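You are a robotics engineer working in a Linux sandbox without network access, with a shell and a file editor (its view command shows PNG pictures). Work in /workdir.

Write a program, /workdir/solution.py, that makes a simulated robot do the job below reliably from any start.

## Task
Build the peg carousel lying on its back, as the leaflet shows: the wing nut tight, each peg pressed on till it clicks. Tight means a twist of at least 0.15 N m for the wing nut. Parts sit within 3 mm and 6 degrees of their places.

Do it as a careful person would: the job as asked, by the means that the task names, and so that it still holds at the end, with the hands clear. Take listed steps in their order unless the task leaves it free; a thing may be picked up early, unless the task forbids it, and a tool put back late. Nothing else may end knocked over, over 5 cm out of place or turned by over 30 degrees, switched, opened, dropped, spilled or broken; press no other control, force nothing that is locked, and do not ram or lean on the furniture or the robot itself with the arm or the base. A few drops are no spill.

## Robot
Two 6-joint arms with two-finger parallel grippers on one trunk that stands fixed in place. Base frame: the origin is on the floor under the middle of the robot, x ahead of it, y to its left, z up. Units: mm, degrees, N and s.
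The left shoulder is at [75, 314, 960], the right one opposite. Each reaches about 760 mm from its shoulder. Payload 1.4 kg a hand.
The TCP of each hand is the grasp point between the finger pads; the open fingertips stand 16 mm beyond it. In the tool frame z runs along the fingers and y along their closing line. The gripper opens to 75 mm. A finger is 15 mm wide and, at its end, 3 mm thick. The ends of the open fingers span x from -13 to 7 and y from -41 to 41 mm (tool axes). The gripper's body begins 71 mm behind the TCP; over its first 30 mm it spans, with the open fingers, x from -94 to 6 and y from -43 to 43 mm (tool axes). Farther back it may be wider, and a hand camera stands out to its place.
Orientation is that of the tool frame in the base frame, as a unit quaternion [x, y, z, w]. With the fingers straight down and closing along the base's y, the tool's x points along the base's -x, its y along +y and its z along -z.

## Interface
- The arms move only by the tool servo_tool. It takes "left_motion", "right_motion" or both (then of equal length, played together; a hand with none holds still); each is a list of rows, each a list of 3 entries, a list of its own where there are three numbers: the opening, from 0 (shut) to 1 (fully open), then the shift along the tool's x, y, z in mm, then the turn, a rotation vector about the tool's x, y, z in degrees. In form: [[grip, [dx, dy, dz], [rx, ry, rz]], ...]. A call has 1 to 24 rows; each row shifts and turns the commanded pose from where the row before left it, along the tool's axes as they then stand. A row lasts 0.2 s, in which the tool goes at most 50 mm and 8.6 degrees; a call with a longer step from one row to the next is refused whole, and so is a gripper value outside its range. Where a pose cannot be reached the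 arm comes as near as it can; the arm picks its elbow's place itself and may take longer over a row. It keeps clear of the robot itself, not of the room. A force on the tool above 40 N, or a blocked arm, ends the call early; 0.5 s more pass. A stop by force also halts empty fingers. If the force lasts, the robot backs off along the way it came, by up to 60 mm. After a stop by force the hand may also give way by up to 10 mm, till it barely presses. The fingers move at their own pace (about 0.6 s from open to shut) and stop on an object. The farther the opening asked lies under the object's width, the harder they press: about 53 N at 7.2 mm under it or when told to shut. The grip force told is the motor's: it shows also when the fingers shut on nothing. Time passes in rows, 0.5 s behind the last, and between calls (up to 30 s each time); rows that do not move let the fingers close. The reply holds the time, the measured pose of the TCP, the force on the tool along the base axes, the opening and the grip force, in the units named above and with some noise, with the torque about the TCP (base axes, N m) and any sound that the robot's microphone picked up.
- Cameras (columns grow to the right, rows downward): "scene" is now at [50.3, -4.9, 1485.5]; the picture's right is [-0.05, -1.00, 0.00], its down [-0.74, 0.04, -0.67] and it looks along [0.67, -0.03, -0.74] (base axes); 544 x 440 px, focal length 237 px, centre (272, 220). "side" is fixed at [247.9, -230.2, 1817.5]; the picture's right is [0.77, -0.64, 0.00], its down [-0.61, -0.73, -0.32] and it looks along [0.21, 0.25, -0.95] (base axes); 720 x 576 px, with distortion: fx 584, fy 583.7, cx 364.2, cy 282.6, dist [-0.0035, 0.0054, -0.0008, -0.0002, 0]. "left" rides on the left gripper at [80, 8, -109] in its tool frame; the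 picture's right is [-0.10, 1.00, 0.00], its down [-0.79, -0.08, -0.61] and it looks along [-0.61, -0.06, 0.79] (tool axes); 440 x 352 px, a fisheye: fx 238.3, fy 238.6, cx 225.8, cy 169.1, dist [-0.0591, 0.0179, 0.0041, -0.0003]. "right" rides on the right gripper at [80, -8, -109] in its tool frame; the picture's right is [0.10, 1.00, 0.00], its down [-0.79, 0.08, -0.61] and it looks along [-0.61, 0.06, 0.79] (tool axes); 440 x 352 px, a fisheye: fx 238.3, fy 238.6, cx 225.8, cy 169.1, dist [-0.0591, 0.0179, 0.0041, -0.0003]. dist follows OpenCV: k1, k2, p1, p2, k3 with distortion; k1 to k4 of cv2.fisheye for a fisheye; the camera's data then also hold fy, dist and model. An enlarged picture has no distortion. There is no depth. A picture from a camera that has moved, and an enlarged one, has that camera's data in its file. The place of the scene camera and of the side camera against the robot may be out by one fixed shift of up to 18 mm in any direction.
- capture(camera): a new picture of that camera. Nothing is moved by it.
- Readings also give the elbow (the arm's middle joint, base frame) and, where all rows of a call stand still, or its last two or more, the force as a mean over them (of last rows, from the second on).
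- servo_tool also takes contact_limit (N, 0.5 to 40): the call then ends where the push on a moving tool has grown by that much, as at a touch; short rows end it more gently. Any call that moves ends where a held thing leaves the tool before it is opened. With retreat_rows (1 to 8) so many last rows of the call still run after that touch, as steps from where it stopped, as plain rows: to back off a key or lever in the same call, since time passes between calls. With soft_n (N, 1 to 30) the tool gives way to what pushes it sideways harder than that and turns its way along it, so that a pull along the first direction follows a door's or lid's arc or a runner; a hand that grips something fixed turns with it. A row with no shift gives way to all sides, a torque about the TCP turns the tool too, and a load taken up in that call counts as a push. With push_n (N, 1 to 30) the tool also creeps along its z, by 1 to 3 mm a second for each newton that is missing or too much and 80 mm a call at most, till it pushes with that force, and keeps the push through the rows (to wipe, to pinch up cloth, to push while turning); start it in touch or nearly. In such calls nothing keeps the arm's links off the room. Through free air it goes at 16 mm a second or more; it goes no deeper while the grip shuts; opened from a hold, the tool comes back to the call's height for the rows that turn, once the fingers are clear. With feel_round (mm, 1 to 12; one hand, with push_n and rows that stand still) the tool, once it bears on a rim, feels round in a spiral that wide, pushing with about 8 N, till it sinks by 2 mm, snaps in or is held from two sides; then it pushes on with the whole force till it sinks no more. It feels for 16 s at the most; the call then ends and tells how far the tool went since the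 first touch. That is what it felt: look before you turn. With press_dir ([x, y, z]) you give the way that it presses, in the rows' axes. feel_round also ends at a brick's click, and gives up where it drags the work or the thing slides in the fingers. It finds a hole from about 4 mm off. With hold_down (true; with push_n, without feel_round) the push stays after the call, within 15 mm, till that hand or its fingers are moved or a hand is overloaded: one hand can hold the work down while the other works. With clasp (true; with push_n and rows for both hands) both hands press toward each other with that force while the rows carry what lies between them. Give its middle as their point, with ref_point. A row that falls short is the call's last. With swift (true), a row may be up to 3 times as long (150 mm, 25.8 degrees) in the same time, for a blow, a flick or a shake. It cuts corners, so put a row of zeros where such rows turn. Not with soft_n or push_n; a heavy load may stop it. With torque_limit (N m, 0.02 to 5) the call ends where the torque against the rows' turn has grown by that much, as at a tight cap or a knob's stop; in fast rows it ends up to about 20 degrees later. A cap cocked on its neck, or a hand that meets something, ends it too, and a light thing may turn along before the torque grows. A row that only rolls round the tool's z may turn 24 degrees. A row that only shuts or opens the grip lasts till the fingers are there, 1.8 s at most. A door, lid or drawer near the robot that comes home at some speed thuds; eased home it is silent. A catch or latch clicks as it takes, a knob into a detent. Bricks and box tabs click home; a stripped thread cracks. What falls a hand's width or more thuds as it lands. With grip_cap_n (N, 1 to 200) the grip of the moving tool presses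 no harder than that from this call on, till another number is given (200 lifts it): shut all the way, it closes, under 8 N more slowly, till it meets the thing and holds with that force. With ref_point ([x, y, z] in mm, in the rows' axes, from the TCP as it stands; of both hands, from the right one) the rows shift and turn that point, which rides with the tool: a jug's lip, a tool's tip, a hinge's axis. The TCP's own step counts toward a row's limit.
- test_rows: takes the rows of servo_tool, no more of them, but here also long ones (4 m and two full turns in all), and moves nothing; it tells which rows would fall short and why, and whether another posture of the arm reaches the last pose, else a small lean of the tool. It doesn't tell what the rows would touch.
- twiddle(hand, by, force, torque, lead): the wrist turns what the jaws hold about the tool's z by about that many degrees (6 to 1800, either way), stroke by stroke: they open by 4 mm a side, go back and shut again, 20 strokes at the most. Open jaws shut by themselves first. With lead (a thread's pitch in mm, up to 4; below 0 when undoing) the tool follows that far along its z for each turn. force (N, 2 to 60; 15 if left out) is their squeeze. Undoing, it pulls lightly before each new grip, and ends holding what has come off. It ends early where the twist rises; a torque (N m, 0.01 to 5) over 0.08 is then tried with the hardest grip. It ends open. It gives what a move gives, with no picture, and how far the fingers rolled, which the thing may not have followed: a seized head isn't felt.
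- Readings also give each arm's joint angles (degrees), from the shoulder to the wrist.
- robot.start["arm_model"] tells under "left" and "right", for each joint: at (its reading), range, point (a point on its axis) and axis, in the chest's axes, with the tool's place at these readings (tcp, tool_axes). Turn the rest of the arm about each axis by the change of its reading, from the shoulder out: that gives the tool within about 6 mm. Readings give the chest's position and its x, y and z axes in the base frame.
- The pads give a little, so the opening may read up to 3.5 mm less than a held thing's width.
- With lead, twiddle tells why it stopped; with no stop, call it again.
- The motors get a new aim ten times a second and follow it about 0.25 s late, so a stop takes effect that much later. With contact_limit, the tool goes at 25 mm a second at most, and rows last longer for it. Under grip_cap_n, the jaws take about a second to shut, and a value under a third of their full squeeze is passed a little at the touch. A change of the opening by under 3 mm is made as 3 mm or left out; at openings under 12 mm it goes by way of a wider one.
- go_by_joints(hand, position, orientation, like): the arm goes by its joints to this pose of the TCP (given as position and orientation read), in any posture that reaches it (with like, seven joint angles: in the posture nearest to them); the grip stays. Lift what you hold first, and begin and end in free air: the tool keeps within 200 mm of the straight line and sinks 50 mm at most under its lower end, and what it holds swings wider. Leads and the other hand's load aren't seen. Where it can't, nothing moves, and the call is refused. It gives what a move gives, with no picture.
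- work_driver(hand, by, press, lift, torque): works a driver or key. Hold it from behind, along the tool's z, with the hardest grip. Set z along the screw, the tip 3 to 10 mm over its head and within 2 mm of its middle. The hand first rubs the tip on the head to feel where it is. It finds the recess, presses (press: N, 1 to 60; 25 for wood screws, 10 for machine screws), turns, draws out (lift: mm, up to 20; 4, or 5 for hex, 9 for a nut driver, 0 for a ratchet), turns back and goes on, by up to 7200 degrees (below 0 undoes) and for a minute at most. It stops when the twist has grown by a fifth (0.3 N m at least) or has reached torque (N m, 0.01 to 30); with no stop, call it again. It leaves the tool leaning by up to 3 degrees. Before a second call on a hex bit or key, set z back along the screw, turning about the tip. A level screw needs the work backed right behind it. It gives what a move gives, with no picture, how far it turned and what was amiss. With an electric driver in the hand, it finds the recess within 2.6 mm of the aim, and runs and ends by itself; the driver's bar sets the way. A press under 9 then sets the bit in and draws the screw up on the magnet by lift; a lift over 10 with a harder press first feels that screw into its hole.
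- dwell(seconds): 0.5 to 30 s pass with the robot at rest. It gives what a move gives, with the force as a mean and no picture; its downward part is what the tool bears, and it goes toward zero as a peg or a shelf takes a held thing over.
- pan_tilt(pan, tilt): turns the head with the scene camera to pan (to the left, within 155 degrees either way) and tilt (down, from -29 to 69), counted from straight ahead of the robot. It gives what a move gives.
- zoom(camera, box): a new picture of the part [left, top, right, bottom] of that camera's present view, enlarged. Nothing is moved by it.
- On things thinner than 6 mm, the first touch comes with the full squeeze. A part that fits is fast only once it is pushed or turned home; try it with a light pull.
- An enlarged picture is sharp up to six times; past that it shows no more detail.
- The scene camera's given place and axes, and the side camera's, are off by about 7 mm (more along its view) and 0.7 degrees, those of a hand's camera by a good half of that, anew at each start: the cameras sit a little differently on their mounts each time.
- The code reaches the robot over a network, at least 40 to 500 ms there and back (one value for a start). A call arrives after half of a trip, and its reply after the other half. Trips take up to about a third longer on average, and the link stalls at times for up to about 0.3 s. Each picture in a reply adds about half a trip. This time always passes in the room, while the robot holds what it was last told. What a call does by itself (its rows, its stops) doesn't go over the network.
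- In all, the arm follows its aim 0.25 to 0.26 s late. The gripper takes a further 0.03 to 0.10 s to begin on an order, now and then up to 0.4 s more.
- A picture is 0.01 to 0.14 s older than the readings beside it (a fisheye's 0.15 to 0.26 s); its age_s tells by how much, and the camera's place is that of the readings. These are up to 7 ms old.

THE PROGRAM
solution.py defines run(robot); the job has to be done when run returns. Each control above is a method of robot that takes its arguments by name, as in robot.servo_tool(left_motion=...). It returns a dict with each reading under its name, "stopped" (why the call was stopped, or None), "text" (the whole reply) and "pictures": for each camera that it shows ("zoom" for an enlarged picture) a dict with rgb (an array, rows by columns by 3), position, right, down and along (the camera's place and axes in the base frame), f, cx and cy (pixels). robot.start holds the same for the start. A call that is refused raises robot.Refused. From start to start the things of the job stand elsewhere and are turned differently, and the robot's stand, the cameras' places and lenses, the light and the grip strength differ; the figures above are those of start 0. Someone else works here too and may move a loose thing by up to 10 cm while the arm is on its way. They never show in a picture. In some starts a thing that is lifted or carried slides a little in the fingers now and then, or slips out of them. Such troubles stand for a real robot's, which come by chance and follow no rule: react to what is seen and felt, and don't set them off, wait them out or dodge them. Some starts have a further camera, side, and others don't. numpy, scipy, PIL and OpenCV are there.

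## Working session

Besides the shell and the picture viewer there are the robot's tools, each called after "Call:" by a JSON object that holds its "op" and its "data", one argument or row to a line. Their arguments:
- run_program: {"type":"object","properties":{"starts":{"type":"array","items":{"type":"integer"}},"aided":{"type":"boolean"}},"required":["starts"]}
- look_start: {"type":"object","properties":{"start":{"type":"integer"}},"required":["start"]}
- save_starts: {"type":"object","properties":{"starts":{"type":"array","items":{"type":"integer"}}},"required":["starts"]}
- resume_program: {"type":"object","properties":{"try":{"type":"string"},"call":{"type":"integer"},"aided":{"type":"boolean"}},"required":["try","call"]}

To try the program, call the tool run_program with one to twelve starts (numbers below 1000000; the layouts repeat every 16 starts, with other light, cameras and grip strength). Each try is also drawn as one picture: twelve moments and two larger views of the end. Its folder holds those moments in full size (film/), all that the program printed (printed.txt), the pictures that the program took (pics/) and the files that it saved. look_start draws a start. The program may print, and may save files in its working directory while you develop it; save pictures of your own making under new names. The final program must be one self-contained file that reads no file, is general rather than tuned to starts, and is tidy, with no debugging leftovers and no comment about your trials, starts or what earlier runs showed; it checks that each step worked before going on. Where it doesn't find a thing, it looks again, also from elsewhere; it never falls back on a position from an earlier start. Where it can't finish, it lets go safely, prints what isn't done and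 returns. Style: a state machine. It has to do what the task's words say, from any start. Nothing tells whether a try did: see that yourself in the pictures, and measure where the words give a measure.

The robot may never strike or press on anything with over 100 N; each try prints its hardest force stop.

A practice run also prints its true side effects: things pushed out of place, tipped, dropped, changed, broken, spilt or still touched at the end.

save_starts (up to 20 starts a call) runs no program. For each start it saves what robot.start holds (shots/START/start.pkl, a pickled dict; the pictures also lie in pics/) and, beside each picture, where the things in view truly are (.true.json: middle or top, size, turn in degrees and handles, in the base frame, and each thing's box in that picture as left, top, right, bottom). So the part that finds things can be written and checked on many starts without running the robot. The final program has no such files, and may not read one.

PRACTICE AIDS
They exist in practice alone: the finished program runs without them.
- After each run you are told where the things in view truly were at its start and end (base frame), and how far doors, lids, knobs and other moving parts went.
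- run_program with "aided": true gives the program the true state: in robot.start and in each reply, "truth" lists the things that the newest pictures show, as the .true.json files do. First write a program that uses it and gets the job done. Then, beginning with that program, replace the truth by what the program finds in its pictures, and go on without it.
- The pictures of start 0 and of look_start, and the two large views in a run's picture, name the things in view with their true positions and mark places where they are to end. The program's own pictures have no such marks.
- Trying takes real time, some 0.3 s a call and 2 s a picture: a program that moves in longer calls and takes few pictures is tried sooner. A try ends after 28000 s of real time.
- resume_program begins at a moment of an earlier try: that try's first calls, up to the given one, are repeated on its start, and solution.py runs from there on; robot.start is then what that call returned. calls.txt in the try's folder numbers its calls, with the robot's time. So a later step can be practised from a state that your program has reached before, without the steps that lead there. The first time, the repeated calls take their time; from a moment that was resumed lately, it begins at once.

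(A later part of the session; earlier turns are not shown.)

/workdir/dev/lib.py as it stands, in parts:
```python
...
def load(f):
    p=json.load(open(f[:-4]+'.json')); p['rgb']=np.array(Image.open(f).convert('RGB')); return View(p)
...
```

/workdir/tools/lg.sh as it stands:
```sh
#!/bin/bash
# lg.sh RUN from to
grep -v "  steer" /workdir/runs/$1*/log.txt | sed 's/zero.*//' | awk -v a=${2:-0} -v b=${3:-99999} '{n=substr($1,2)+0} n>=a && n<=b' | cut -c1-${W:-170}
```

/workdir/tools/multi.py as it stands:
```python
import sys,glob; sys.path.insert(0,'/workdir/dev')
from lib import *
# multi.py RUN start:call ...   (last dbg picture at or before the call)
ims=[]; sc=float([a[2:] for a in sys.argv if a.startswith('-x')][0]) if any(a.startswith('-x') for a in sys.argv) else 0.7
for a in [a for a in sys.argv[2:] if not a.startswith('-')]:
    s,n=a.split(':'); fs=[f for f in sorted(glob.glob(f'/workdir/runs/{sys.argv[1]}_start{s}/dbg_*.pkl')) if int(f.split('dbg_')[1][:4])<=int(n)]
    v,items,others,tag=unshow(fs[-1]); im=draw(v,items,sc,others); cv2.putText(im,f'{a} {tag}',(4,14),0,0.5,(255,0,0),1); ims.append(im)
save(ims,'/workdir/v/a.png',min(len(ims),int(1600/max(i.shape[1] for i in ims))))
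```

```bash
cd /workdir && W=150 tools/lg.sh 037_start76 100 200 | grep -v -E "held|hub fit|reset|STATE (align|insert|look|carry)"
```

```text
[101] measure off [ 3.1 -1.6 17.5] [ 0.1 -0.9 -0.3] base 740.26 [-0.6  0.7] TRUE [ 2.5 -1.  17. ] tilt 0 
[101] landing [ 0.2 -0.7] [ 0.3 -0.1 -0.3]
[102] entered [-4.   0.5  2.2] [-4.2  4.7  1.7]
[105] measure off [0.5 0.1 1.7] [ 0.5  0.3 -0.1] base 740.45 [-0.4  0.5] TRUE [0.3 1.1 1. ] tilt 1 
[105] force [ 0.4 -1.   1.6]
[105] STATE release
[109] released 0.80 234 [ 0.2 -0.1 -0.2] [-2.   0.6 -0.2]
[109] STATE plan
[109] plan arm [1.2] [388.6 -50.8] -28.91 site [390. -54.] 12.23 edge 275.30
[109] STATE fetch
[112] sight 1.00 249 raw [ 1.6 -1.2 -0.4] now [ 1.9 -1.3] -2.02 
[112] grasp arm [462.5 279.9] 1.20 [  0. -12.   0.]
[115] sight 0.88 267 raw [-1.2 -0.1  1.3] now [-0.5 -0.3] -0.73 
[119] grasp error [ 0.5 -0.8  0.5] [ 0.3 -0.4 -0.2]
[120] width 12.90
[125] measure off [-3.4 -7.  35.6] [-0.   1.1  0.3] base 740.32 [-0.1  1. ] TRUE [-2.5 -7.3 34.1] tilt 2 
[134] measure off [ 2.   2.5 17.2] [1.  0.1 0.5] base 740.02 [-0.1  1. ] TRUE [ 2.3  2.5 16. ] tilt 1 
[134] landing [-0.4  0.7] [0.5 0.8 0.5]
[135] entered [ 1.3  1.5 14. ] [-2.1  3.   4.2]
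[137] measure off [ 1.5  1.9 14.8] [0.8 0.3 0.5] base 739.23 [-0.   0.9] TRUE [ 1.2  1.5 14. ] tilt 1 
[137] force [-2.1  3.   4.2]
[137] STATE lift_off
[142] measure off [-0.4  0.4 28. ] [0.3 0.8 0.5] base 740.15 [0.  0.8] TRUE [-0.6  0.5 27. ] tilt 2 
[147] measure off [ 1.8 -0.4 13.8] [ 0.2 -0.4 -0.1] base 740.54 [-0.1  1. ] TRUE [ 1.2 -0.6 13. ] tilt 0 
[147] landing [ 0.7 -1.2] [-0.  -0.1 -0.1]
[156] measure off [ 2.1  1.4 15.5] [ 0.6 -0.9 -0. ] base 740.23 [-0.1  0.8] TRUE [ 2.2  0.5 16. ] tilt 1 
[156] landing [0.3 0.1] [ 0.2 -0.5 -0. ]
[157] entered [ 1.1 -0.6 11.7] [-4.1  5.5  3.7]
[159] measure off [ 1.   0.6 13.1] [ 0.4 -0.8 -0. ] base 738.90 [0.  0.8] TRUE [ 0.2 -0.5 13. ] tilt 0 
[159] force [-4.1  5.5  3.7]
[159] STATE lift_off
[164] measure off [-1.8 -1.5 28.7] [-0.3 -0.1 -0. ] base 740.13 [0.  0.6] TRUE [-1.7 -2.5 28. ] tilt 1 
[176] measure off [ 1.9  1.5 14.4] [-0.1 -0.9 -0.2] base 740.10 [-0.1  0.7] TRUE [ 1.2  1.4 14. ] tilt 0 
[176] landing [0.5 0.5] [-0.3 -0.5 -0.2]
[177] entered [ 0.5  0.7 11.8] [-4.3  5.2  3.4]
[179] measure off [ 1.3  1.  12.9] [-0.2 -0.8 -0.2] base 738.81 [0.1 0.6] TRUE [ 1.1  1.4 13. ] tilt 0 
[179] force [-4.3  5.2  3.4]
[179] STATE lift_off
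[184] measure off [-1.2 -0.9 27.9] [-0.7 -0.1 -0.2] base 740.28 [-0.   0.6] TRUE [-1.7 -0.6 27. ] tilt 1 
[198] measure off [ 2.8  1.9 16.6] [ 0.3 -0.8 -0.6] base 740.16 [0.  0.5] TRUE [ 2.1  1.4 17. ] tilt 0 
[198] landing [0.7 0.3] [-0.1 -0.2 -0.6]
[199] entered [ 1.8  0.5 12.3] [-0.6  1.6  4. ]
```

```bash
cd /workdir && python tools/multi.py 037 76:134 76:159 76:179 76:300 -x0.9; W=150 tools/lg.sh 037_start76 200 543 | grep -E "grasp arm|entered|TROUBLE|TRUE" | grep -A1 -E "grasp arm|entered|TROUBLE" | grep -v '^--' | cut -c1-130 | head -50; python - <<'EOF'
import pickle,numpy as np
np.set_printoptions(precision=1,suppress=True)
C=pickle.load(open(f'/workdir/runs/037_start76/calls.pkl','rb'))
for n in (60,102,135,157):
    c=min(C,key=lambda c:abs(c[0]-n)); print(n,c[1],c[2])
EOF
```

```text
[202] TROUBLE the arm will not go down
[222] measure off [-4.8 -0.8 35.1] [-0.3  0.5  1.9] base 740.00 [0.  0.3] TRUE [-4.8 -1.4 34. ] tilt 1 
[234] entered [ 1.6 -0.  12.6] [-4.5  5.2  3.5]
[236] measure off [ 2.   0.8 13.4] [ 0.2 -0.5 -1.2] base 738.83 [0.2 0.3] TRUE [ 1.7  0.6 13. ] tilt 0 
[253] entered [ 0.9 -0.6 11.7] [-4.2  5.5  3. ]
[255] measure off [ 1.4  0.9 13.5] [ 0.3 -0.5 -0.4] base 738.92 [0.2 0.2] TRUE [ 1.6  1.6 13. ] tilt 0 
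[273] entered [-0.   0.5 12.6] [-4.9  6.6  3.8]
[275] measure off [ 0.7  1.1 13.7] [ 0.2 -0.3 -1.6] base 738.86 [0.2 0.1] TRUE [ 0.6  1.4 13. ] tilt 0 
[286] entered [ 0.7  1.7 12.7] [-2.9  3.4  4.1]
[288] measure off [ 1.7  1.5 13.9] [ 0.2 -0.2 -0.5] base 738.77 [0.2 0.1] TRUE [ 1.6  1.6 13. ] tilt 0 
[289] TROUBLE the arm will not go down
[313] grasp arm [461.9 280.7] 2.20 [  0. -22.   0.]
[325] measure off [-2.8 -4.6 35.4] [-0.5  0.6  0.8] base 740.12 [-0.2  0.5] TRUE [-2.  -4.1 34. ] tilt 2 
[338] entered [ 0.9  0.6 13.5] [-4.   4.8  4.3]
[340] measure off [ 1.6  1.  14.3] [ 0.1 -0.2  0. ] base 738.64 [0.  0.5] TRUE [ 1.7  0.8 14. ] tilt 1 
[353] entered [ 1.8  0.5 12.5] [-2.4  3.6  4.1]
[355] measure off [ 2.1  1.2 13.5] [ 0.2 -0.6 -0.7] base 738.73 [0.  0.3] TRUE [ 1.7  1.6 13. ] tilt 0 
[371] entered [ 0.8  1.1 13. ] [-1.4  1.9  4.2]
[373] measure off [ 1.1  1.5 13.8] [ 0.1 -0.4 -0.2] base 738.64 [-0.   0.4] TRUE [ 0.7  1.6 13. ] tilt 0 
[387] entered [ 1.6  0.3 12.1] [-2.8  3.1  3.5]
[389] measure off [ 2.1  0.5 13.2] [-0.3 -0.7 -0.4] base 738.50 [-0.   0.3] TRUE [ 1.7  0.6 13. ] tilt 0 
[390] TROUBLE the arm will not go down
[417] grasp arm [462.  276.9] 3.40 [  0. -34.   0.]
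[429] measure off [-3.8 -4.5 31.8] [-1.1  1.   0.4] base 739.81 [-0.2  0.6] TRUE [-3.1 -4.1 30. ] tilt 2 
[435] entered [ 1.7  0.7 13.1] [-2.6  2.8  3.9]
[437] measure off [ 1.6  1.3 14.7] [-1.5 -1.3  0.3] base 738.57 [-0.2  0.4] TRUE [ 2.7  1.7 13. ] tilt 0 
[492] entered [ 0.6 -0.8 12.3] [-1.9  2.2  3.6]
[494] measure off [-0.6 -0.2 14. ] [-0.  -0.3  0. ] base 738.97 [-0.1  0.4] TRUE [ 2.7 -0.4 11. ] tilt 3 
[505] entered [ 0.7  0.8 11.3] [-3.1  3.3  3.7]
[507] measure off [-0.2  1.2 13.1] [-1.1  0.2 -0.2] base 738.83 [-0.   0.2] TRUE [ 1.7  1.6 11. ] tilt 2 
[530] entered [ 0.6  1.4 11.7] [-1.3  1.9  4.2]
[532] measure off [ 1.   1.6 13.2] [ 0.2 -0.2  0.1] base 738.65 [-0.1  0.2] TRUE [ 2.6  1.6 11. ] tilt 3 
[533] TROUBLE the arm will not go down
60 left [-35.8  64.5  37.2  76.2   1.  -68.5]
102 left [-45.4  65.2  39.2  60.1  -3.5 -18. ]
135 left [-51.9  67.   32.6  69.3   7.   34.3]
157 left [-51.7  65.5  35.9  66.9   7.9  34.8]
```

View /workdir/v/a.png

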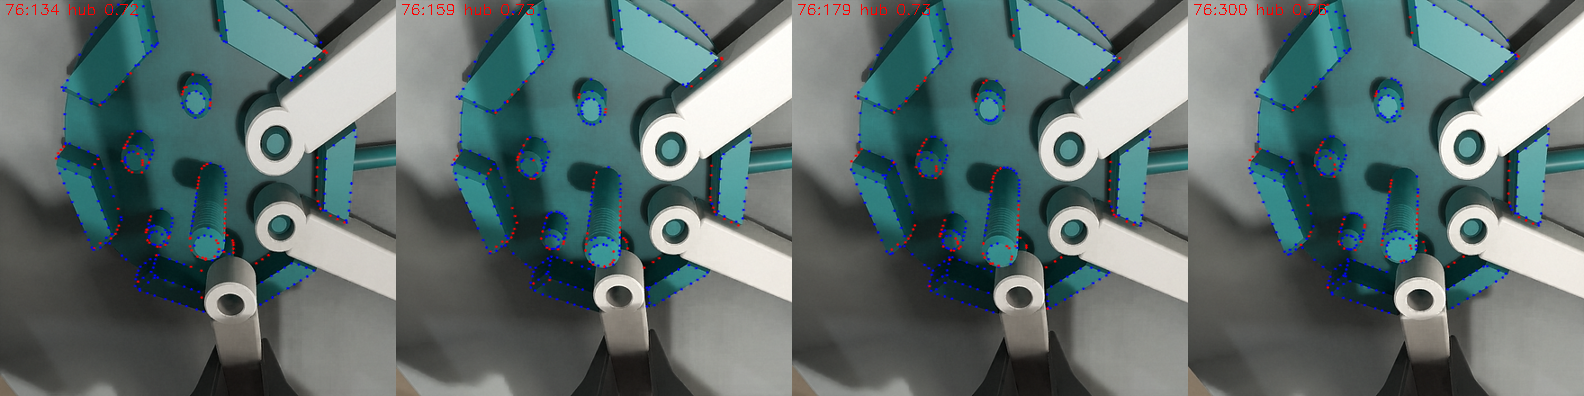

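```bash
cd /workdir && ls && cp -r src src_bak037 && wc -l src/*.py && cat dev/lib.py && cat solution.py
```

```text
dev
pics
runs
shots
solution.py
src
src_bak032
src_bak033
src_bak034
start0
tools
v
   98 src/a_head.py
  123 src/b_shapes.py
   76 src/c_parts.py
  226 src/d_view.py
   58 src/e_kin.py
  214 src/f_hand.py
  135 src/g_find.py
  218 src/h_plan.py
  106 src/i_table.py
  512 src/j_job.py
 1766 total
import glob as _g
import pickle,json,time,os,sys,traceback
from PIL import Image
for _f in sorted(_g.glob('/workdir/src/[a-y]_*.py')): exec(compile(open(_f).read(),_f,'exec'))
np.set_printoptions(precision=1,suppress=True,linewidth=200,legacy='1.25')
def load(f):
    p=json.load(open(f[:-4]+'.json')); p['rgb']=np.array(Image.open(f).convert('RGB')); return View(p)
def draw(v,items,scale=1.5,others=()):
    im=cv2.resize(v.rgb,None,fx=scale,fy=scale,interpolation=cv2.INTER_CUBIC).clip(0,255).astype(np.uint8)
    for sh,T in items:
        e=Edges(v,sh,T,[o for o in list(items)+list(others) if o[1] is not T],most=300)
        if not len(e.point): continue
        px,t,a=e.locate(v,T); tg,_,s=e.search(v,T,3)
        ok=(np.linalg.norm(tg-px,axis=1)<1.3)&(s>0.1)
        for p,o in zip(px,ok):
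            cv2.circle(im,tuple((((p+0.5)*scale-0.5)*16).astype(int)),10,(0,0,255) if o else (255,0,0),-1,cv2.LINE_AA,4)
    return im
def save(ims,f,cols=2):
    h=max(i.shape[0] for i in ims);w=max(i.shape[1] for i in ims)
    M=np.zeros((h*((len(ims)+cols-1)//cols),w*cols,3),np.uint8)
    for k,i in enumerate(ims): M[k//cols*h:k//cols*h+i.shape[0],k%cols*w:k%cols*w+i.shape[1]]=i
    Image.fromarray(M).save(f)
DBG={'n':0,'calls':[],'log':None,'clock':0,'robot':None}
def trace(*a):
    s=' '.join(f'{x:.2f}' if isinstance(x,(float,np.floating)) else str(x) for x in a)
    if DBG['log'] is None: print(s); return
    DBG['log'].write(f"[{DBG['robot'].n}] {s}\n"); DBG['log'].flush()
def unload(L): return [(s2,T@T2) for s,T in L for s2,T2 in getattr(s,'things',[(s,np.eye(4))])]
def show(v,items,tag='',others=(),index=False):
    if DBG['log'] is None: return
    n=DBG['robot'].n
    pickle.dump(dict(pic=DBG['robot'].pics,camera=v.camera,screens=[T for s,T in v.screens],tag=tag,items=[(NAMES[id(getattr(s,'bare',s))],T) for s,T in items],others=[(NAMES[id(s)],T) for s,T in unload(others)+[x for i in items for x in unload([i])[1:]]],
        f=v.f,centre=v.centre,rgb=cv2.imencode('.png',v.rgb.astype(np.uint8))[1]),open(next(f for k in range(99) for f in [f'dbg_{n:04d}_{k}.pkl'] if not os.path.exists(f)),'wb'))
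SHAPES=dict(hub=HUB,arm=ARM,disc=DISC,nut=NUT,peg=PEG); NAMES={id(v):k for k,v in SHAPES.items()}
def unshow(f):
    d=pickle.load(open(f,'rb')); C=d['camera']
    v=View(dict(rgb=cv2.imdecode(d['rgb'],1),f=d['f'],cx=d['centre'][0]+0.5,cy=d['centre'][1]+0.5,position=C[:3,3],right=C[:3,0],down=C[:3,1],along=C[:3,2]))
    v.screens=list(zip([PALM,FINGERS[-1],FINGERS[1]],d['screens']))
    return v,[(SHAPES[n],T) for n,T in d['items']],[(SHAPES[n],T) for n,T in d['others']],d['tag']
def log_call(h):
    r=h.reply
    DBG['calls'].append((DBG['robot'].n,h.side,h.joints,h.nominal.inverse(h.aim),np.array(r.get(h.side+'_mean force',h.force)),np.array(r[h.side+'_torque']),h.width,h.chain.zero))
    extra={k:v for k,v in r.items() if not k.startswith(('left','right','chest','head','clock','text','pictures','truth','stops so','stopped'))}
    known=('left','right','chest','head','clock','stops so')
    lines=[l for l in r['text'].split('\n') if not l.startswith(known)]
    if lines or extra: trace('   !!',lines,extra)
class Spy:
    def __init__(s,robot):
        s.r=robot; s.n=0; s.pics=0; s.Refused=robot.Refused; s.start=dict(robot.start)
        if 'arm_model' not in s.start or 'left' not in s.start.get('pictures',{}):
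            s.start['arm_model']=pickle.load(open('/workdir/shots/0/start.pkl','rb'))['arm_model']
            s.start['pictures']={c:robot.capture(camera=c)['pictures'][c] for c in ('left','right','scene')}; s.n=3
    def __getattr__(s,k):
        def f(**kw):
            s.n+=1; r=getattr(s.r,k)(**kw)
            if r.get('truth'): DBG['truth']=r['truth']
            return r
        return f
def debug_run(robot,fn):
    DBG['robot']=Spy(robot); DBG['log']=open('log.txt','w'); t=time.time()
    try: fn(DBG['robot'])
    finally:
        pickle.dump(DBG['calls'],open('calls.pkl','wb')); print('real %.0f s, cpu %.0f s'%(time.time()-t,time.process_time()))

KINDS={k:v for k,v in globals().items() if isinstance(v,(Kind,Shape))}
class _P(pickle.Pickler):
    def persistent_id(s,o):
        if isinstance(o,Spy): return 'robot'
        for k,v in KINDS.items():
            if o is v: return k
        if isinstance(o,dict) and 'rgb' in o and 'dist' in o: return ('lens',{k:v for k,v in o.items() if k!='rgb'},o['rgb'].shape)
        if isinstance(o,dict) and 'pictures' in o: return ('reply',)
class _U(pickle.Unpickler):
    def persistent_load(s,k):
        if k=='robot': return DBG['robot']
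        if isinstance(k,tuple): return dict(k[1],rgb=np.zeros(k[2],np.uint8)) if k[0]=='lens' else {}
        return KINDS[k]
def checkpoint(job,state):
    if DBG['log'] is None: return
    _P(open(f"ck_{DBG['robot'].n:04d}.pkl",'wb')).dump((job,state.__name__))
    pickle.dump(DBG['calls'],open('calls.pkl','wb'))
    stop=DBG.get('stop')
    if stop and stop(job,state.__name__): raise SystemExit
def dev_run(robot,resume=None,stop=None,state=None,fix=None):
    DBG['stop']=stop; DBG['log']=open('log.txt','w'); t=time.time()
    if resume:
        DBG['robot']=spy=Spy.__new__(Spy); spy.r=robot; spy.pics=0; spy.Refused=robot.Refused; spy.start=robot.start; spy.n=resume[1]
        job,name=_U(open(_g.glob(f'/workdir/runs/{resume[0]}*/ck_{resume[1]:04d}.pkl')[0],'rb')).load()
    else:
        DBG['robot']=Spy(robot); job=Job(DBG['robot']); name='survey'
    try:
        if fix: fix(job)
        job.run(getattr(job,state or name))
    except SystemExit: pass
    except Exception: traceback.print_exc(limit=-3)
    finally:
        pickle.dump(DBG['calls'],open('calls.pkl','wb')); print('real %.0f s, cpu %.0f s'%(time.time()-t,time.process_time()))

def true_poses():
    T=DBG.get('truth') or []
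    if isinstance(T,dict): T=T.get('things',[t for v in T.values() if isinstance(v,dict) for t in v.get('things',[])])
    out=[]
    for t in T:
        c=np.array(t['centre']); n=t['name']
        if n=='carousel hub': out.append((HUB,flat(*(c-37*heading(t['yaw']+90))[:2],740,t['yaw']+60),t))
        elif n=='carousel arm': out.append((ARM,flat(*c,t['yaw'])@pose((-48.75,0,-14)),t))
        elif n in('locking disc','wing nut','swivel peg'):
            sh={'locking disc':DISC,'wing nut':NUT,'swivel peg':PEG}[n]; out.append((sh,flat(*c,t['yaw'])@pose(-sh.middle),t))
    return out
def true_offset(job):
    P=true_poses(); st=job.step; me=job.hand.tool@job.held
    held=[p for p in P if p[0] is st.kind.shape]
    if not held: return ''
    h=min(held,key=lambda p:np.linalg.norm((p[1]-me)[:3,3])-2*min(p[1][2,3]-745,10))
    if st.carrier: seats=[T@pose((96,0,ARM_TOP)) for s,T,t in P if s is ARM]
    else: seats=[T@st.seat for s,T,t in P if s is HUB]
    if not seats: return ''
    seat=min(seats,key=lambda T:apart(T,h[1]))
    return f"TRUE {job.seat[:3,:3].T@(h[1]-seat)[:3,3]} tilt {h[2]['tilt']}"
import sys; sys.path.insert(0,'/workdir/dev')
from lib import *
def run(robot):
    dev_run(robot)
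```

```bash
cd /workdir && cat src/a_head.py src/b_shapes.py src/c_parts.py src/d_view.py
```

```text
import itertools

import cv2
import numpy as np
from scipy import ndimage
from scipy.spatial import ConvexHull, KDTree
from scipy.spatial.transform import Rotation

# ---------------------------------------------------------------------------------------------
# Poses (4 x 4 matrices; mm and degrees)
# ---------------------------------------------------------------------------------------------
UP = np.array([0.0, 0.0, 1.0])


def unit(v):
    v = np.asarray(v, float)
    return v / (np.linalg.norm(v, axis=-1, keepdims=True) + 1e-12)


def wrap(angle, period=360.0):
    return (angle + period / 2) % period - period / 2


def rot(vector):
    return Rotation.from_rotvec(vector, degrees=True).as_matrix()


def about(axis, angle):
    c, s = np.cos(np.radians(angle)), np.sin(np.radians(angle))
    i, j = (axis + 1) % 3, (axis + 2) % 3
    R = np.eye(3)
    R[i, i], R[i, j], R[j, i], R[j, j] = c, -s, s, c
    return R


def rotvec(matrix):
    return Rotation.from_matrix(matrix[:3, :3]).as_rotvec(degrees=True)


def pose(place=(0, 0, 0), turn=None):
    T = np.eye(4)
    T[:3, 3] = place
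    if turn is not None:
        T[:3, :3] = turn
    return T


def flat(x, y, z, yaw):
    return pose((x, y, z), about(2, yaw))


def inv(T):
    return pose(-T[:3, :3].T @ T[:3, 3], T[:3, :3].T)


def apply(T, points):
    return np.asarray(points, float) @ T[:3, :3].T + T[:3, 3]


def shifted(T, by):
    return pose(T[:3, 3] + by, T[:3, :3])


def blend(A, B, share):
    return shifted(A @ pose(turn=rot(share * rotvec(inv(A) @ B))), share * (B[:3, 3] - A[:3, 3]))


def apart(A, B):
    """The level distance between two poses."""
    return np.linalg.norm(A[:2, 3] - B[:2, 3])


def yaw_of(T):
    return np.degrees(np.arctan2(T[1, 0], T[0, 0]))


def upright(T, z):
    return flat(T[0, 3], T[1, 3], z, yaw_of(T))


def angle_between(a, b):
    return np.degrees(np.arccos(np.clip(unit(a) @ unit(b), -1, 1)))


def turn_onto(a, b):
    """The shortest rotation that takes direction a to direction b."""
    return rot(unit(np.cross(a, b)) * angle_between(a, b))


def heading(yaw):
    return np.array([np.cos(np.radians(yaw)), np.sin(np.radians(yaw)), 0.0])


def tool_turn(yaw, pitch=0.0, roll=0.0):
    """Fingers down, the camera looking toward `yaw`; a pitch leans the fingertips that way too."""
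    return about(2, yaw) @ about(1, 180 - pitch) @ about(0, roll)


# ---------------------------------------------------------------------------------------------
# Shapes: each part is a set of convex solids, with points sampled along their edges
# ---------------------------------------------------------------------------------------------
NOTHING, TEAL, PINK, YELLOW, WHITE, STEEL, BLACK, HIDDEN = range(8)
CHROMA = {TEAL: (-1.0, 0.55, 0.45), PINK: (0.85, -1.0, 0.15), YELLOW: (0.55, 0.45, -1.0)}


class Solid:
    """A convex body: its face planes, and edge points with the normals of the faces that meet."""

    def __init__(self, corners, colour, spacing=1.2):
        corners = np.asarray(corners, float)
        hull = ConvexHull(corners)
        self.colour = colour
        self.corners = corners[hull.vertices]
        self.planes = hull.equations[np.unique(hull.equations.round(3) + 0.0, axis=0,
                                               return_index=True)[1]]
        self.middle = (corners.max(0) + corners.min(0)) / 2
        self.radius = np.linalg.norm(corners - self.middle, axis=1).max()
        edges = []
        for face, (triangle, others) in enumerate(zip(hull.simplices, hull.neighbors)):
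            for k, other in enumerate(others):
                n1, n2 = hull.equations[face, :3], hull.equations[other, :3]
                if other < face or n1 @ n2 > 0.9995:
                    continue
                a, b = corners[np.delete(triangle, k)]
                count = max(1, int(np.linalg.norm(b - a) / spacing))
                for share in (np.arange(count) + 0.5) / count:
                    edges.append([a + share * (b - a), unit(b - a), n1, n2])
        self.edges = np.array(edges)


def ring(radius, z, at=(0, 0), sides=24):
    a = (np.arange(sides) + 0.5) * 2 * np.pi / sides
    radius = radius / np.cos(np.pi / sides) ** 0.8
    return np.c_[at[0] + radius * np.cos(a), at[1] + radius * np.sin(a), np.full(sides, z)]


def lathe(profile, colour, at=(0, 0), sides=24):
    return Solid(np.vstack([ring(r, z, at, sides) for r, z in profile]), colour)


def slab(outline, half, colour, spacing=1.2):
    """An outline in the x-z plane, drawn out to both sides along y."""
    return Solid([(x, y, z) for x, z in outline for y in (-half, half)], colour, spacing)


def rod(a, b, radius, colour):
    a, b = np.array(a, float), np.array(b, float)
    end = ring(radius, 0, sides=20) @ turn_onto(UP, b - a).T
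    return Solid(np.vstack([a + end, b + end]), colour, 2.0)


def rim(radius, z, slope=0.0):
    """The round edge of a hole in a light top face; its wall faces up by `slope`."""
    out = np.array([heading(a) for a in np.arange(28) * 360 / 28])
    return np.stack([out * radius + z * UP, np.cross(UP, out), np.tile(UP, (28, 1)), unit(slope * UP - out)], axis=1)


class Shape:
    def __init__(self, solids, rims=(), mute=()):
        """Solids listed in `mute` hide what is behind them, but their own edges are not used."""
        self.solids = list(solids) + list(mute)
        self.colour = solids[0].colour
        self.edges = np.vstack([s.edges for s in solids] + list(rims))
        self.is_rim = np.arange(len(self.edges)) >= sum(len(s.edges) for s in solids)
        self.corners = np.vstack([s.corners for s in solids])
        self.middle = (self.corners.max(0) + self.corners.min(0)) / 2
        self.box = np.array(list(itertools.product(*zip(self.corners.min(0), self.corners.max(0)))))
        self.outline = self.edges[np.linspace(0, len(self.edges) - 1, 70).astype(int), 0]

    def around(self, T, margin):
        """Points that span the posed shape and a margin round it."""
        points = apply(T, self.corners[::len(self.corners) // 150 + 1])
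        return (points[:, None] + margin * np.vstack([np.eye(3), -np.eye(3)]) * (1, 1, 0.5)).reshape(-1, 3)

    def distance(self, A, B):
        return np.linalg.norm(apply(A, self.box) - apply(B, self.box), axis=1).mean()

    def cast(self, origin, rays):
        """Distance, face normal and colour where each ray first meets the shape."""
        depth = np.full(len(rays), np.inf)
        normal = np.zeros((len(rays), 3))
        colour = np.zeros(len(rays), int)
        for solid in self.solids:
            to = solid.middle - origin
            near = np.flatnonzero(to @ to - (rays @ to) ** 2 < solid.radius ** 2)
            if not len(near):
                continue
            slope = rays[near] @ solid.planes[:, :3].T
            slope[np.abs(slope) < 1e-9] = 1e-9
            t = -(solid.planes[:, :3] @ origin + solid.planes[:, 3] + 0.02) / slope
            entries = np.where(slope < 0, t, -np.inf)
            enter = entries.max(1)
            hit = (enter < np.where(slope > 0, t, np.inf).min(1)) & (0 < enter) & (enter < depth[near])
            depth[near[hit]] = enter[hit]
            normal[near[hit]] = solid.planes[entries[hit].argmax(1), :3]
            colour[near[hit]] = solid.colour
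        return depth, normal, colour


def cast_all(things, origin, rays):
    """Like Shape.cast, for a list of (shape, pose) pairs."""
    depth = np.full(len(rays), np.inf)
    normal = np.zeros((len(rays), 3))
    colour = np.zeros(len(rays), int)
    for shape, T in things:
        d, n, c = shape.cast(apply(inv(T), origin), rays @ T[:3, :3])
        nearer = d < depth
        depth[nearer], normal[nearer], colour[nearer] = d[nearer], n[nearer] @ T[:3, :3].T, c[nearer]
    return depth, normal, colour


class Loaded(Shape):
    """A shape with other things riding on it, which hide parts of it."""

    def __init__(self, shape, riders):
        vars(self).update(vars(shape), bare=shape, things=[(shape, pose())] + list(riders))

    def cast(self, origin, rays):
        return cast_all(self.things, origin, rays)


# ---------------------------------------------------------------------------------------------
# The parts of the kit, each with its origin at the bottom of its bore or stud, and the fingers
# ---------------------------------------------------------------------------------------------
TABLE_Z, TRAY_Z = 740.0, 744.0
PIN_RADIUS, PIN_TOP, CENTRE_STUD_TOP = 21.0, 15.8, 43.9
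ARM_LENGTH, ARM_STUD, ARM_UNDERSIDE, ARM_TOP, ARM_STUD_TOP = 105.0, 96.0, 4.1, 17.4, 28.0
DISC_TOP, NUT_TOP, PEG_TOP = 10.0, 22.0, 74.0
HOOK_YAW = 30.0
HOOK_WIRE = np.array([(x, 0, 3) for x in range(46, 73, 2)] + [(92, 0, 3) + 20 * heading(a) for a in range(-180, 50, 6)])
SLOT_ORDER = (60, 0, 300, 240, 180, 120)


def hub_shape():
    solids = [lathe([(40.9, 0), (40.9, 3.35)], TEAL, sides=72),
              lathe([(3.9, 3.35), (3.9, 42.6), (2.8, CENTRE_STUD_TOP)], TEAL)]
    wall = [(x, side * (x * np.tan(np.pi / 6) - gap / np.cos(np.pi / 6)), z)
            for z, inner, gap in ((3.35, 30.7, 7.57), (13.7, 30.7, 7.57), (PIN_TOP, 31.0, 8.97))
            for x in (inner, 38.15) for side in (-1, 1)]
    for yaw in SLOT_ORDER:
        solids.append(lathe([(3.35, 3.35), (3.35, 14.5), (2.2, PIN_TOP)], TEAL,
                            at=heading(yaw)[:2] * PIN_RADIUS))
        solids.append(Solid(apply(flat(0, 0, 0, yaw + 30), wall), TEAL))
    hook = heading(HOOK_YAW)
    return Shape(solids, mute=[rod(38 * hook + 3 * UP, 72 * hook + 3 * UP, 3.3, HIDDEN)])


def arm_shape():
    def block(x0, x1, z0, z1, half):
        return slab([(x0, z0), (x1, z0), (x0, z1), (x1, z1)], half, WHITE)

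    return Shape([block(2.7, ARM_LENGTH, ARM_UNDERSIDE, ARM_TOP, 6.92),
                  lathe([(7.5, ARM_UNDERSIDE), (7.5, ARM_TOP)], WHITE, sides=36),
                  block(22.4, 33.55, 0, ARM_UNDERSIDE, 5.95),
                  block(88.9, 104.3, 0, ARM_UNDERSIDE, 5.95)],
                 rims=[rim(3.82, ARM_TOP)],
                 mute=[lathe([(3.5, ARM_TOP), (3.5, 26.9), (2.3, ARM_STUD_TOP)], WHITE, at=(ARM_STUD, 0))])


def disc_shape():
    return Shape([lathe([(26.9, 0), (28, 1.3), (28, 8.6), (26.9, DISC_TOP)], YELLOW, sides=60)],
                 rims=[rim(6.0, DISC_TOP, 1.0)])


def nut_shape():
    wing = [(6.0, 0.6), (21.0, 9.8), (21.1, NUT_TOP), (13.0, NUT_TOP), (6.0, 11.9)]
    return Shape([lathe([(8.95, 0), (8.95, 11.5)], TEAL, sides=32)]
                 + [slab([(side * x, z) for x, z in wing], 2.53, TEAL) for side in (-1, 1)],
                 rims=[rim(4.4, 11.5)])


def peg_shape():
    leg = [(9.15, 13.35), (6.6, 13.35), (1.75, 41.5), (6.75, 41.5)]
    jaw = [(1.75, 41.5), (6.75, 41.5), (5.6, 67.9), (3.05, PEG_TOP), (0.05, 70.85), (0.05, 57.0)]
    solids = [lathe([(7.5, 0), (7.5, 12.5)], PINK, sides=32)]
    solids += [slab([(side * x, z) for x, z in outline], 6.1, PINK)
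               for outline in (leg, jaw) for side in (-1, 1)]
    return Shape(solids, mute=[rod((0, -6.4, 42), (0, 6.4, 42), 3.2, HIDDEN),
                               lathe([(7.4, 12), (7.4, 15), (6, 18)], HIDDEN)])


def finger_shape(side, colour, margin=0.0):
    """One finger in the tool frame, with its pad at y = 0."""
    sections = [(15.95 + margin, 6.4, -6.6, 0.0, 2.55), (-11.5, 7.2, -28.0, 0.4, 7.0),
                (-49.15, 6.9, -61.7, 3.0, 23.1), (-66.0, 6.8, -74.5, 3.0, 26.1)]
    return [Solid([(x, side * y, z) for z, front, back, inner, outer in pair
                   for x in (front + margin, back - margin) for y in (inner - margin, outer + margin)], colour)
            for pair in zip(sections, sections[1:])]


HUB, ARM, DISC, NUT, PEG = hub_shape(), arm_shape(), disc_shape(), nut_shape(), peg_shape()
FINGERS = {side: Shape(finger_shape(side, HIDDEN, 1.0)) for side in (-1, 1)}
PALM = Shape([slab([(8, -59), (8, -120), (-94, -120), (-94, -59)], 70, HIDDEN, spacing=50)])
OPEN_FINGERS = Shape([Solid(solid.corners + (0, side * 37.5, 0), BLACK)
                      for side in (-1, 1) for solid in finger_shape(side, BLACK)], mute=PALM.solids)


# ---------------------------------------------------------------------------------------------
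# Pictures, and fitting shapes to their edges
# ---------------------------------------------------------------------------------------------
WIDE, NARROW = (16, 8, 4, 3, 2.5), (6, 4, 3, 2.5)


class View:
    """A picture without distortion, with the pose of its camera."""

    def __init__(self, picture, camera=None):
        self.rgb = np.ascontiguousarray(picture["rgb"][..., :3], np.float32)
        self.f = picture["f"]
        self.centre = np.array([picture["cx"], picture["cy"]]) - 0.5
        axes = np.array([picture["right"], picture["down"], picture["along"]]).T
        given = pose(picture["position"], Rotation.from_matrix(axes).as_matrix())
        self.camera = given if camera is None else camera
        self.size = np.array(self.rgb.shape[1::-1])
        self.screens = []

    def project(self, points):
        local = apply(inv(self.camera), points)
        return self.f * local[..., :2] / np.maximum(local[..., 2:], 1e-3) + self.centre

    def rays(self, pixels):
        pixels = np.asarray(pixels, float)
        local = np.concatenate([(pixels - self.centre) / self.f, np.ones(pixels.shape[:-1] + (1,))], -1)
        return unit(local) @ self.camera[:3, :3].T

    def at_height(self, pixels, z):
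        rays, eye = self.rays(pixels), self.camera[:3, 3]
        return eye + rays * (z - eye[2]) / np.minimum(rays[..., 2:], -1e-3)

    def contains(self, pixels, margin=0):
        return np.all((pixels >= margin) & (pixels <= self.size - 1 - margin), axis=-1)

    def sample(self, pixels, image=None):
        pixels = np.asarray(pixels, np.float32)
        return cv2.remap(self.rgb if image is None else image, pixels[..., 0], pixels[..., 1],
                         cv2.INTER_LINEAR, borderMode=cv2.BORDER_REPLICATE)


def zoom_box(lens, local, least=40):
    """The square part of a camera's whole picture that holds these points (in the camera's axes)."""
    sideways = np.linalg.norm(local[:, :2], axis=1) + 1e-9
    angle = np.minimum(np.arctan2(sideways, local[:, 2]), 1.2)
    if lens.get("model") == "fisheye":
        bent = angle * np.polyval(np.r_[lens["dist"][::-1], 1], angle ** 2)
    else:
        bent = np.tan(angle)
    pixels = lens["f"] * local[:, :2] * (bent / sideways)[:, None] + (lens["cx"], lens["cy"])
    size = np.array(lens["rgb"].shape[1::-1])
    low, high = np.clip(pixels.min(0), 0, size), np.clip(pixels.max(0), 0, size)
    half = np.minimum(max((high - low).max(), least) / 2, size / 2)
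    middle = np.clip((low + high) / 2, half, size - half)
    return [float(v) for v in np.r_[middle - half, middle + half]]


class Edges:
    """The visible edge points of a posed shape, with the contrast to be expected across each."""

    def __init__(self, view, shape, T, others=(), coarse=False, most=700):
        outline_only = coarse and shape.colour in CHROMA
        eye = apply(inv(T), view.camera[:3, 3])
        point, along, n1, n2 = shape.edges.transpose(1, 0, 2)
        front1, front2 = ((unit(eye - point) * n).sum(1) > 0 for n in (n1, n2))
        sharp = (n1 * n2).sum(1) < 0.9
        keep = (front1 != front2) | (front1 & sharp & (not outline_only))
        keep &= view.contains(view.project(apply(T, point)), 4)
        index = np.flatnonzero(keep)
        index = index[np.linspace(0, len(index) - 1, min(len(index), 2 * most)).astype(int)]
        point, along, is_rim = point[index], along[index], shape.is_rim[index]
        world = apply(T, point)
        pixel = view.project(world)
        tangent = view.project(apply(T, point + 0.1 * along)) - pixel
        across = unit(tangent)[:, ::-1] * (1, -1)
        distance = np.linalg.norm(world - view.camera[:3, 3], axis=1)
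        things = [(shape, T)] + list(others) + view.screens
        steps = np.array([0, -1, 1, -3, 3])[:, None, None]
        hits = cast_all(things, view.camera[:3, 3], view.rays((pixel + steps * across).reshape(-1, 2)))
        depth, normal, colour = (a.reshape((5, len(index)) + a.shape[1:]) for a in hits)
        seen = (depth[0] > distance - 0.4) & np.all(depth[3:] > distance - 6, axis=0)
        seen &= ~np.any(colour == HIDDEN, axis=0)
        seen &= np.linalg.norm(tangent, axis=1) > 0.025 * view.f / distance
        own = colour[1:3] == shape.colour
        outline = own[0] != own[1]
        crease = own[0] & own[1] & ((normal[1] * normal[2]).sum(1) < 0.9)
        light = normal[1:3, :, 2]
        self.weights = np.zeros((len(index), 3))
        self.signed = np.ones(len(index), bool)
        inward = np.where(own[1], 1.0, -1.0)
        if shape.colour in CHROMA:
            self.weights[outline] = np.outer(inward, CHROMA[shape.colour])[outline]
        elif shape.colour == BLACK:
            self.weights[outline] = -inward[outline, None] / 3
            crease[:] = False
        else:
            self.weights[outline] = inward[outline, None] / 3
            self.signed[outline] = np.where(own[1], light[1], light[0])[outline] > 0.6
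        self.weights[crease] = np.where(light[1] > light[0], 1.0, -1.0)[crease, None] / 3
        self.signed[crease] = np.abs(light[1] - light[0])[crease] > 0.2
        to_top = view.project(apply(T, point - 0.1 * n2[index] * (1, 1, 0))) - pixel
        self.weights[is_rim] = np.sign((to_top * across).sum(1))[is_rim, None] / 3
        self.signed[is_rim] = True
        use = seen & (outline | ((crease | is_rim) & (not outline_only)))
        self.point, self.along = point[use], along[use]
        self.weights, self.signed = self.weights[use], self.signed[use]

    def locate(self, view, T):
        pixel = view.project(apply(T, self.point))
        tangent = unit(view.project(apply(T, self.point + 0.1 * self.along)) - pixel)
        return pixel, tangent, tangent[:, ::-1] * (1, -1)

    def search(self, view, T, reach):
        """Where the picture has its best fitting edge across each point, and how strong it is."""
        pixel, tangent, across = self.locate(view, T)
        step = 0.5 if reach < 8 else 1.0
        offsets = np.arange(-reach - 3, reach + 3.01, step)
        line = pixel[:, None] + offsets[:, None] * across[:, None]
        rgb = sum(view.sample(line + k * tangent[:, None]) for k in (-1.3, 0, 1.3)) / 3
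        slope = ndimage.gaussian_filter1d(np.einsum("nkc,nc->nk", rgb, self.weights),
                                          0.9 / step, axis=1, order=1) / step
        slope = np.where(self.signed[:, None], slope, np.abs(slope))
        contrast = slope / (ndimage.uniform_filter1d(rgb.mean(2), int(5 / step), axis=1) + 25)
        peak = (slope > np.roll(slope, 1, 1)) & (slope >= np.roll(slope, -1, 1)) & (np.abs(offsets) <= reach)
        merit = peak * np.sqrt(np.clip(contrast, 0, 0.1)) * np.exp(-(offsets / reach) ** 2)
        best = np.clip(merit.argmax(1), 1, len(offsets) - 2)
        rows = np.arange(len(best))
        before, at, after = (slope[rows, best + k] for k in (-1, 0, 1))
        fine = np.clip(0.5 * (before - after) / np.minimum(before - 2 * at + after, -1e-6), -1, 1)
        strength = np.where(merit[rows, best] > 0, np.clip((contrast[rows, best] - 0.006) / 0.03, 0, 1), 0)
        return pixel + (offsets[best] + fine * step)[:, None] * across, across, strength


class Fit:
    """A fitted pose, with the number of edge points in view and the share that the picture has."""

    def __init__(self, T, count=0, share=0.0, spread=None):
        self.T, self.count, self.share = T, count, share
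        self.spread = np.eye(6) * 1e4 if spread is None else spread

    def good(self, share=0.55, count=40):
        return self.share >= share and self.count >= count

    def merit(self):
        return self.share * self.count / (self.count + 20)


def fit_shape(view, shape, start, slack, others=(), reaches=WIDE):
    """Moves a shape from `start` till its edges lie on those of the picture.

    `slack` is how far it may stray: mm along, then degrees about, its own axes. A seventh unknown,
    `bleed`, is by how many pixels light areas spread into dark ones."""
    T = start.copy()
    stiffness = np.diag(np.r_[1 / np.square(slack), 4.0])
    for reach in reaches:
        edges = Edges(view, shape, T, others, reach > 6)
        if len(edges.point) < 12:
            return Fit(T)
        bright, bleed = edges.signed * np.sign(edges.weights.sum(1).round(3)), 0.0
        for _ in range(2):
            target, across, strength = edges.search(view, T, reach)
            for narrowing in (1.0, 0.7, 0.5, 0.5):
                local = apply(inv(view.camera) @ T, edges.point)
                pixel = view.f * local[:, :2] / local[:, 2:] + view.centre
                miss = ((target - pixel) * across).sum(1) - bleed * bright
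                pull = np.c_[across, -(across * local[:, :2]).sum(1) / local[:, 2]] * view.f / local[:, 2:]
                pull = pull @ view.camera[:3, :3].T @ T[:3, :3]
                J = np.c_[pull, np.radians(np.cross(edges.point, pull)), bright]
                weight = strength * np.clip(1 - (miss / (reach * narrowing * 1.3)) ** 2, 0, 1) ** 2
                weight = weight / (0.35 * reach) ** 2 * min(1.0, 150 / len(miss))
                off = inv(start) @ T
                H = J.T @ (J * weight[:, None]) + stiffness
                move = np.linalg.solve(H, J.T @ (weight * miss) - stiffness @ np.r_[off[:3, 3], rotvec(off), bleed])
                T, bleed = T @ pose(move[:3], rot(move[3:6])), bleed + move[6]
    found = (np.abs(miss) < 1.3) & (strength > 0.1)
    return Fit(T, len(found), found.mean(), np.linalg.inv(H)[:6, :6])


def search_shape(view, shape, guess, radius, turns=(0,), rises=(0,), others=(), keep=3):
    """The likeliest poses of a shape that is shifted sideways from `guess` and turned about the vertical."""
    middle = apply(guess, shape.middle)
    scale = view.f / np.linalg.norm(middle - view.camera[:3, 3])
    blur = max(1.5 * scale, 1.2)
    smooth = cv2.GaussianBlur(view.rgb, (0, 0), blur)
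    tone = smooth @ np.float32(CHROMA.get(shape.colour, (1 / 3, 1 / 3, 1 / 3)))
    slope = np.dstack(np.gradient(tone)[::-1]) * blur / (smooth.mean(2, keepdims=True) + 25)
    slope = np.float32(slope / (np.linalg.norm(slope, axis=2, keepdims=True) + 0.03))
    slope[[0, -1]] = slope[:, [0, -1]] = 0
    steps = np.arange(-radius, radius + 0.1, 2.0)
    grid = np.array([(x, y, 0) for x in steps for y in steps if np.hypot(x, y) <= radius + 0.1])
    found = []
    for turn, rise in itertools.product(turns, rises):
        T = pose(middle + rise * UP, rot(turn * UP)) @ pose(-middle) @ guess
        edges = Edges(view, shape, T, others, coarse=True, most=130)
        if len(edges.point) < 10:
            continue
        across = edges.locate(view, T)[2]
        sign = np.sign(edges.weights @ CHROMA.get(shape.colour, (1, 1, 1)))
        pixels = view.project(apply(T, edges.point) + grid[:, None])
        response = (view.sample(pixels, slope) * across).sum(2) * sign
        score = np.where(edges.signed, response, 0.7 * np.abs(response)).sum(1) / (len(sign) + 10)
        for _ in range(keep):
            best = score.argmax()
            found.append((score[best], shifted(T, grid[best])))
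            score[np.linalg.norm(grid - grid[best], axis=1) < 8] = -1
    chosen = []
    for score, T in sorted(found, key=lambda item: -item[0]):
        if len(chosen) < keep and all(shape.distance(T, other) > 6 for other in chosen):
            chosen.append(T)
    return chosen


def find_shape(view, shape, guess, radius, others=(), turns=(0,), slack=(10, 10, 10, 4, 4, 8)):
    """The best fit of a shape that is thought to stand within a radius of `guess`."""
    best = fit_shape(view, shape, guess, slack, others) if radius < 10 else Fit(guess)
    if best.good(0.7):
        return best
    starts = search_shape(view, shape, guess, max(radius, 4), turns, (-8, 0, 8) if radius > 20 else (0,), others)
    first, second = (WIDE, NARROW) if radius >= 10 else (NARROW, WIDE)
    for enough, reaches, turn in ((0.8, first, 0), (0.6, second, 0), (0.6, NARROW, -7), (0.6, NARROW, 7)):
        for start in starts if turn == 0 else [best.T @ flat(0, 0, 0, turn)]:
            if not best.good(enough):
                best = max(best, fit_shape(view, shape, start, slack, others, reaches), key=Fit.merit)
    return best
```

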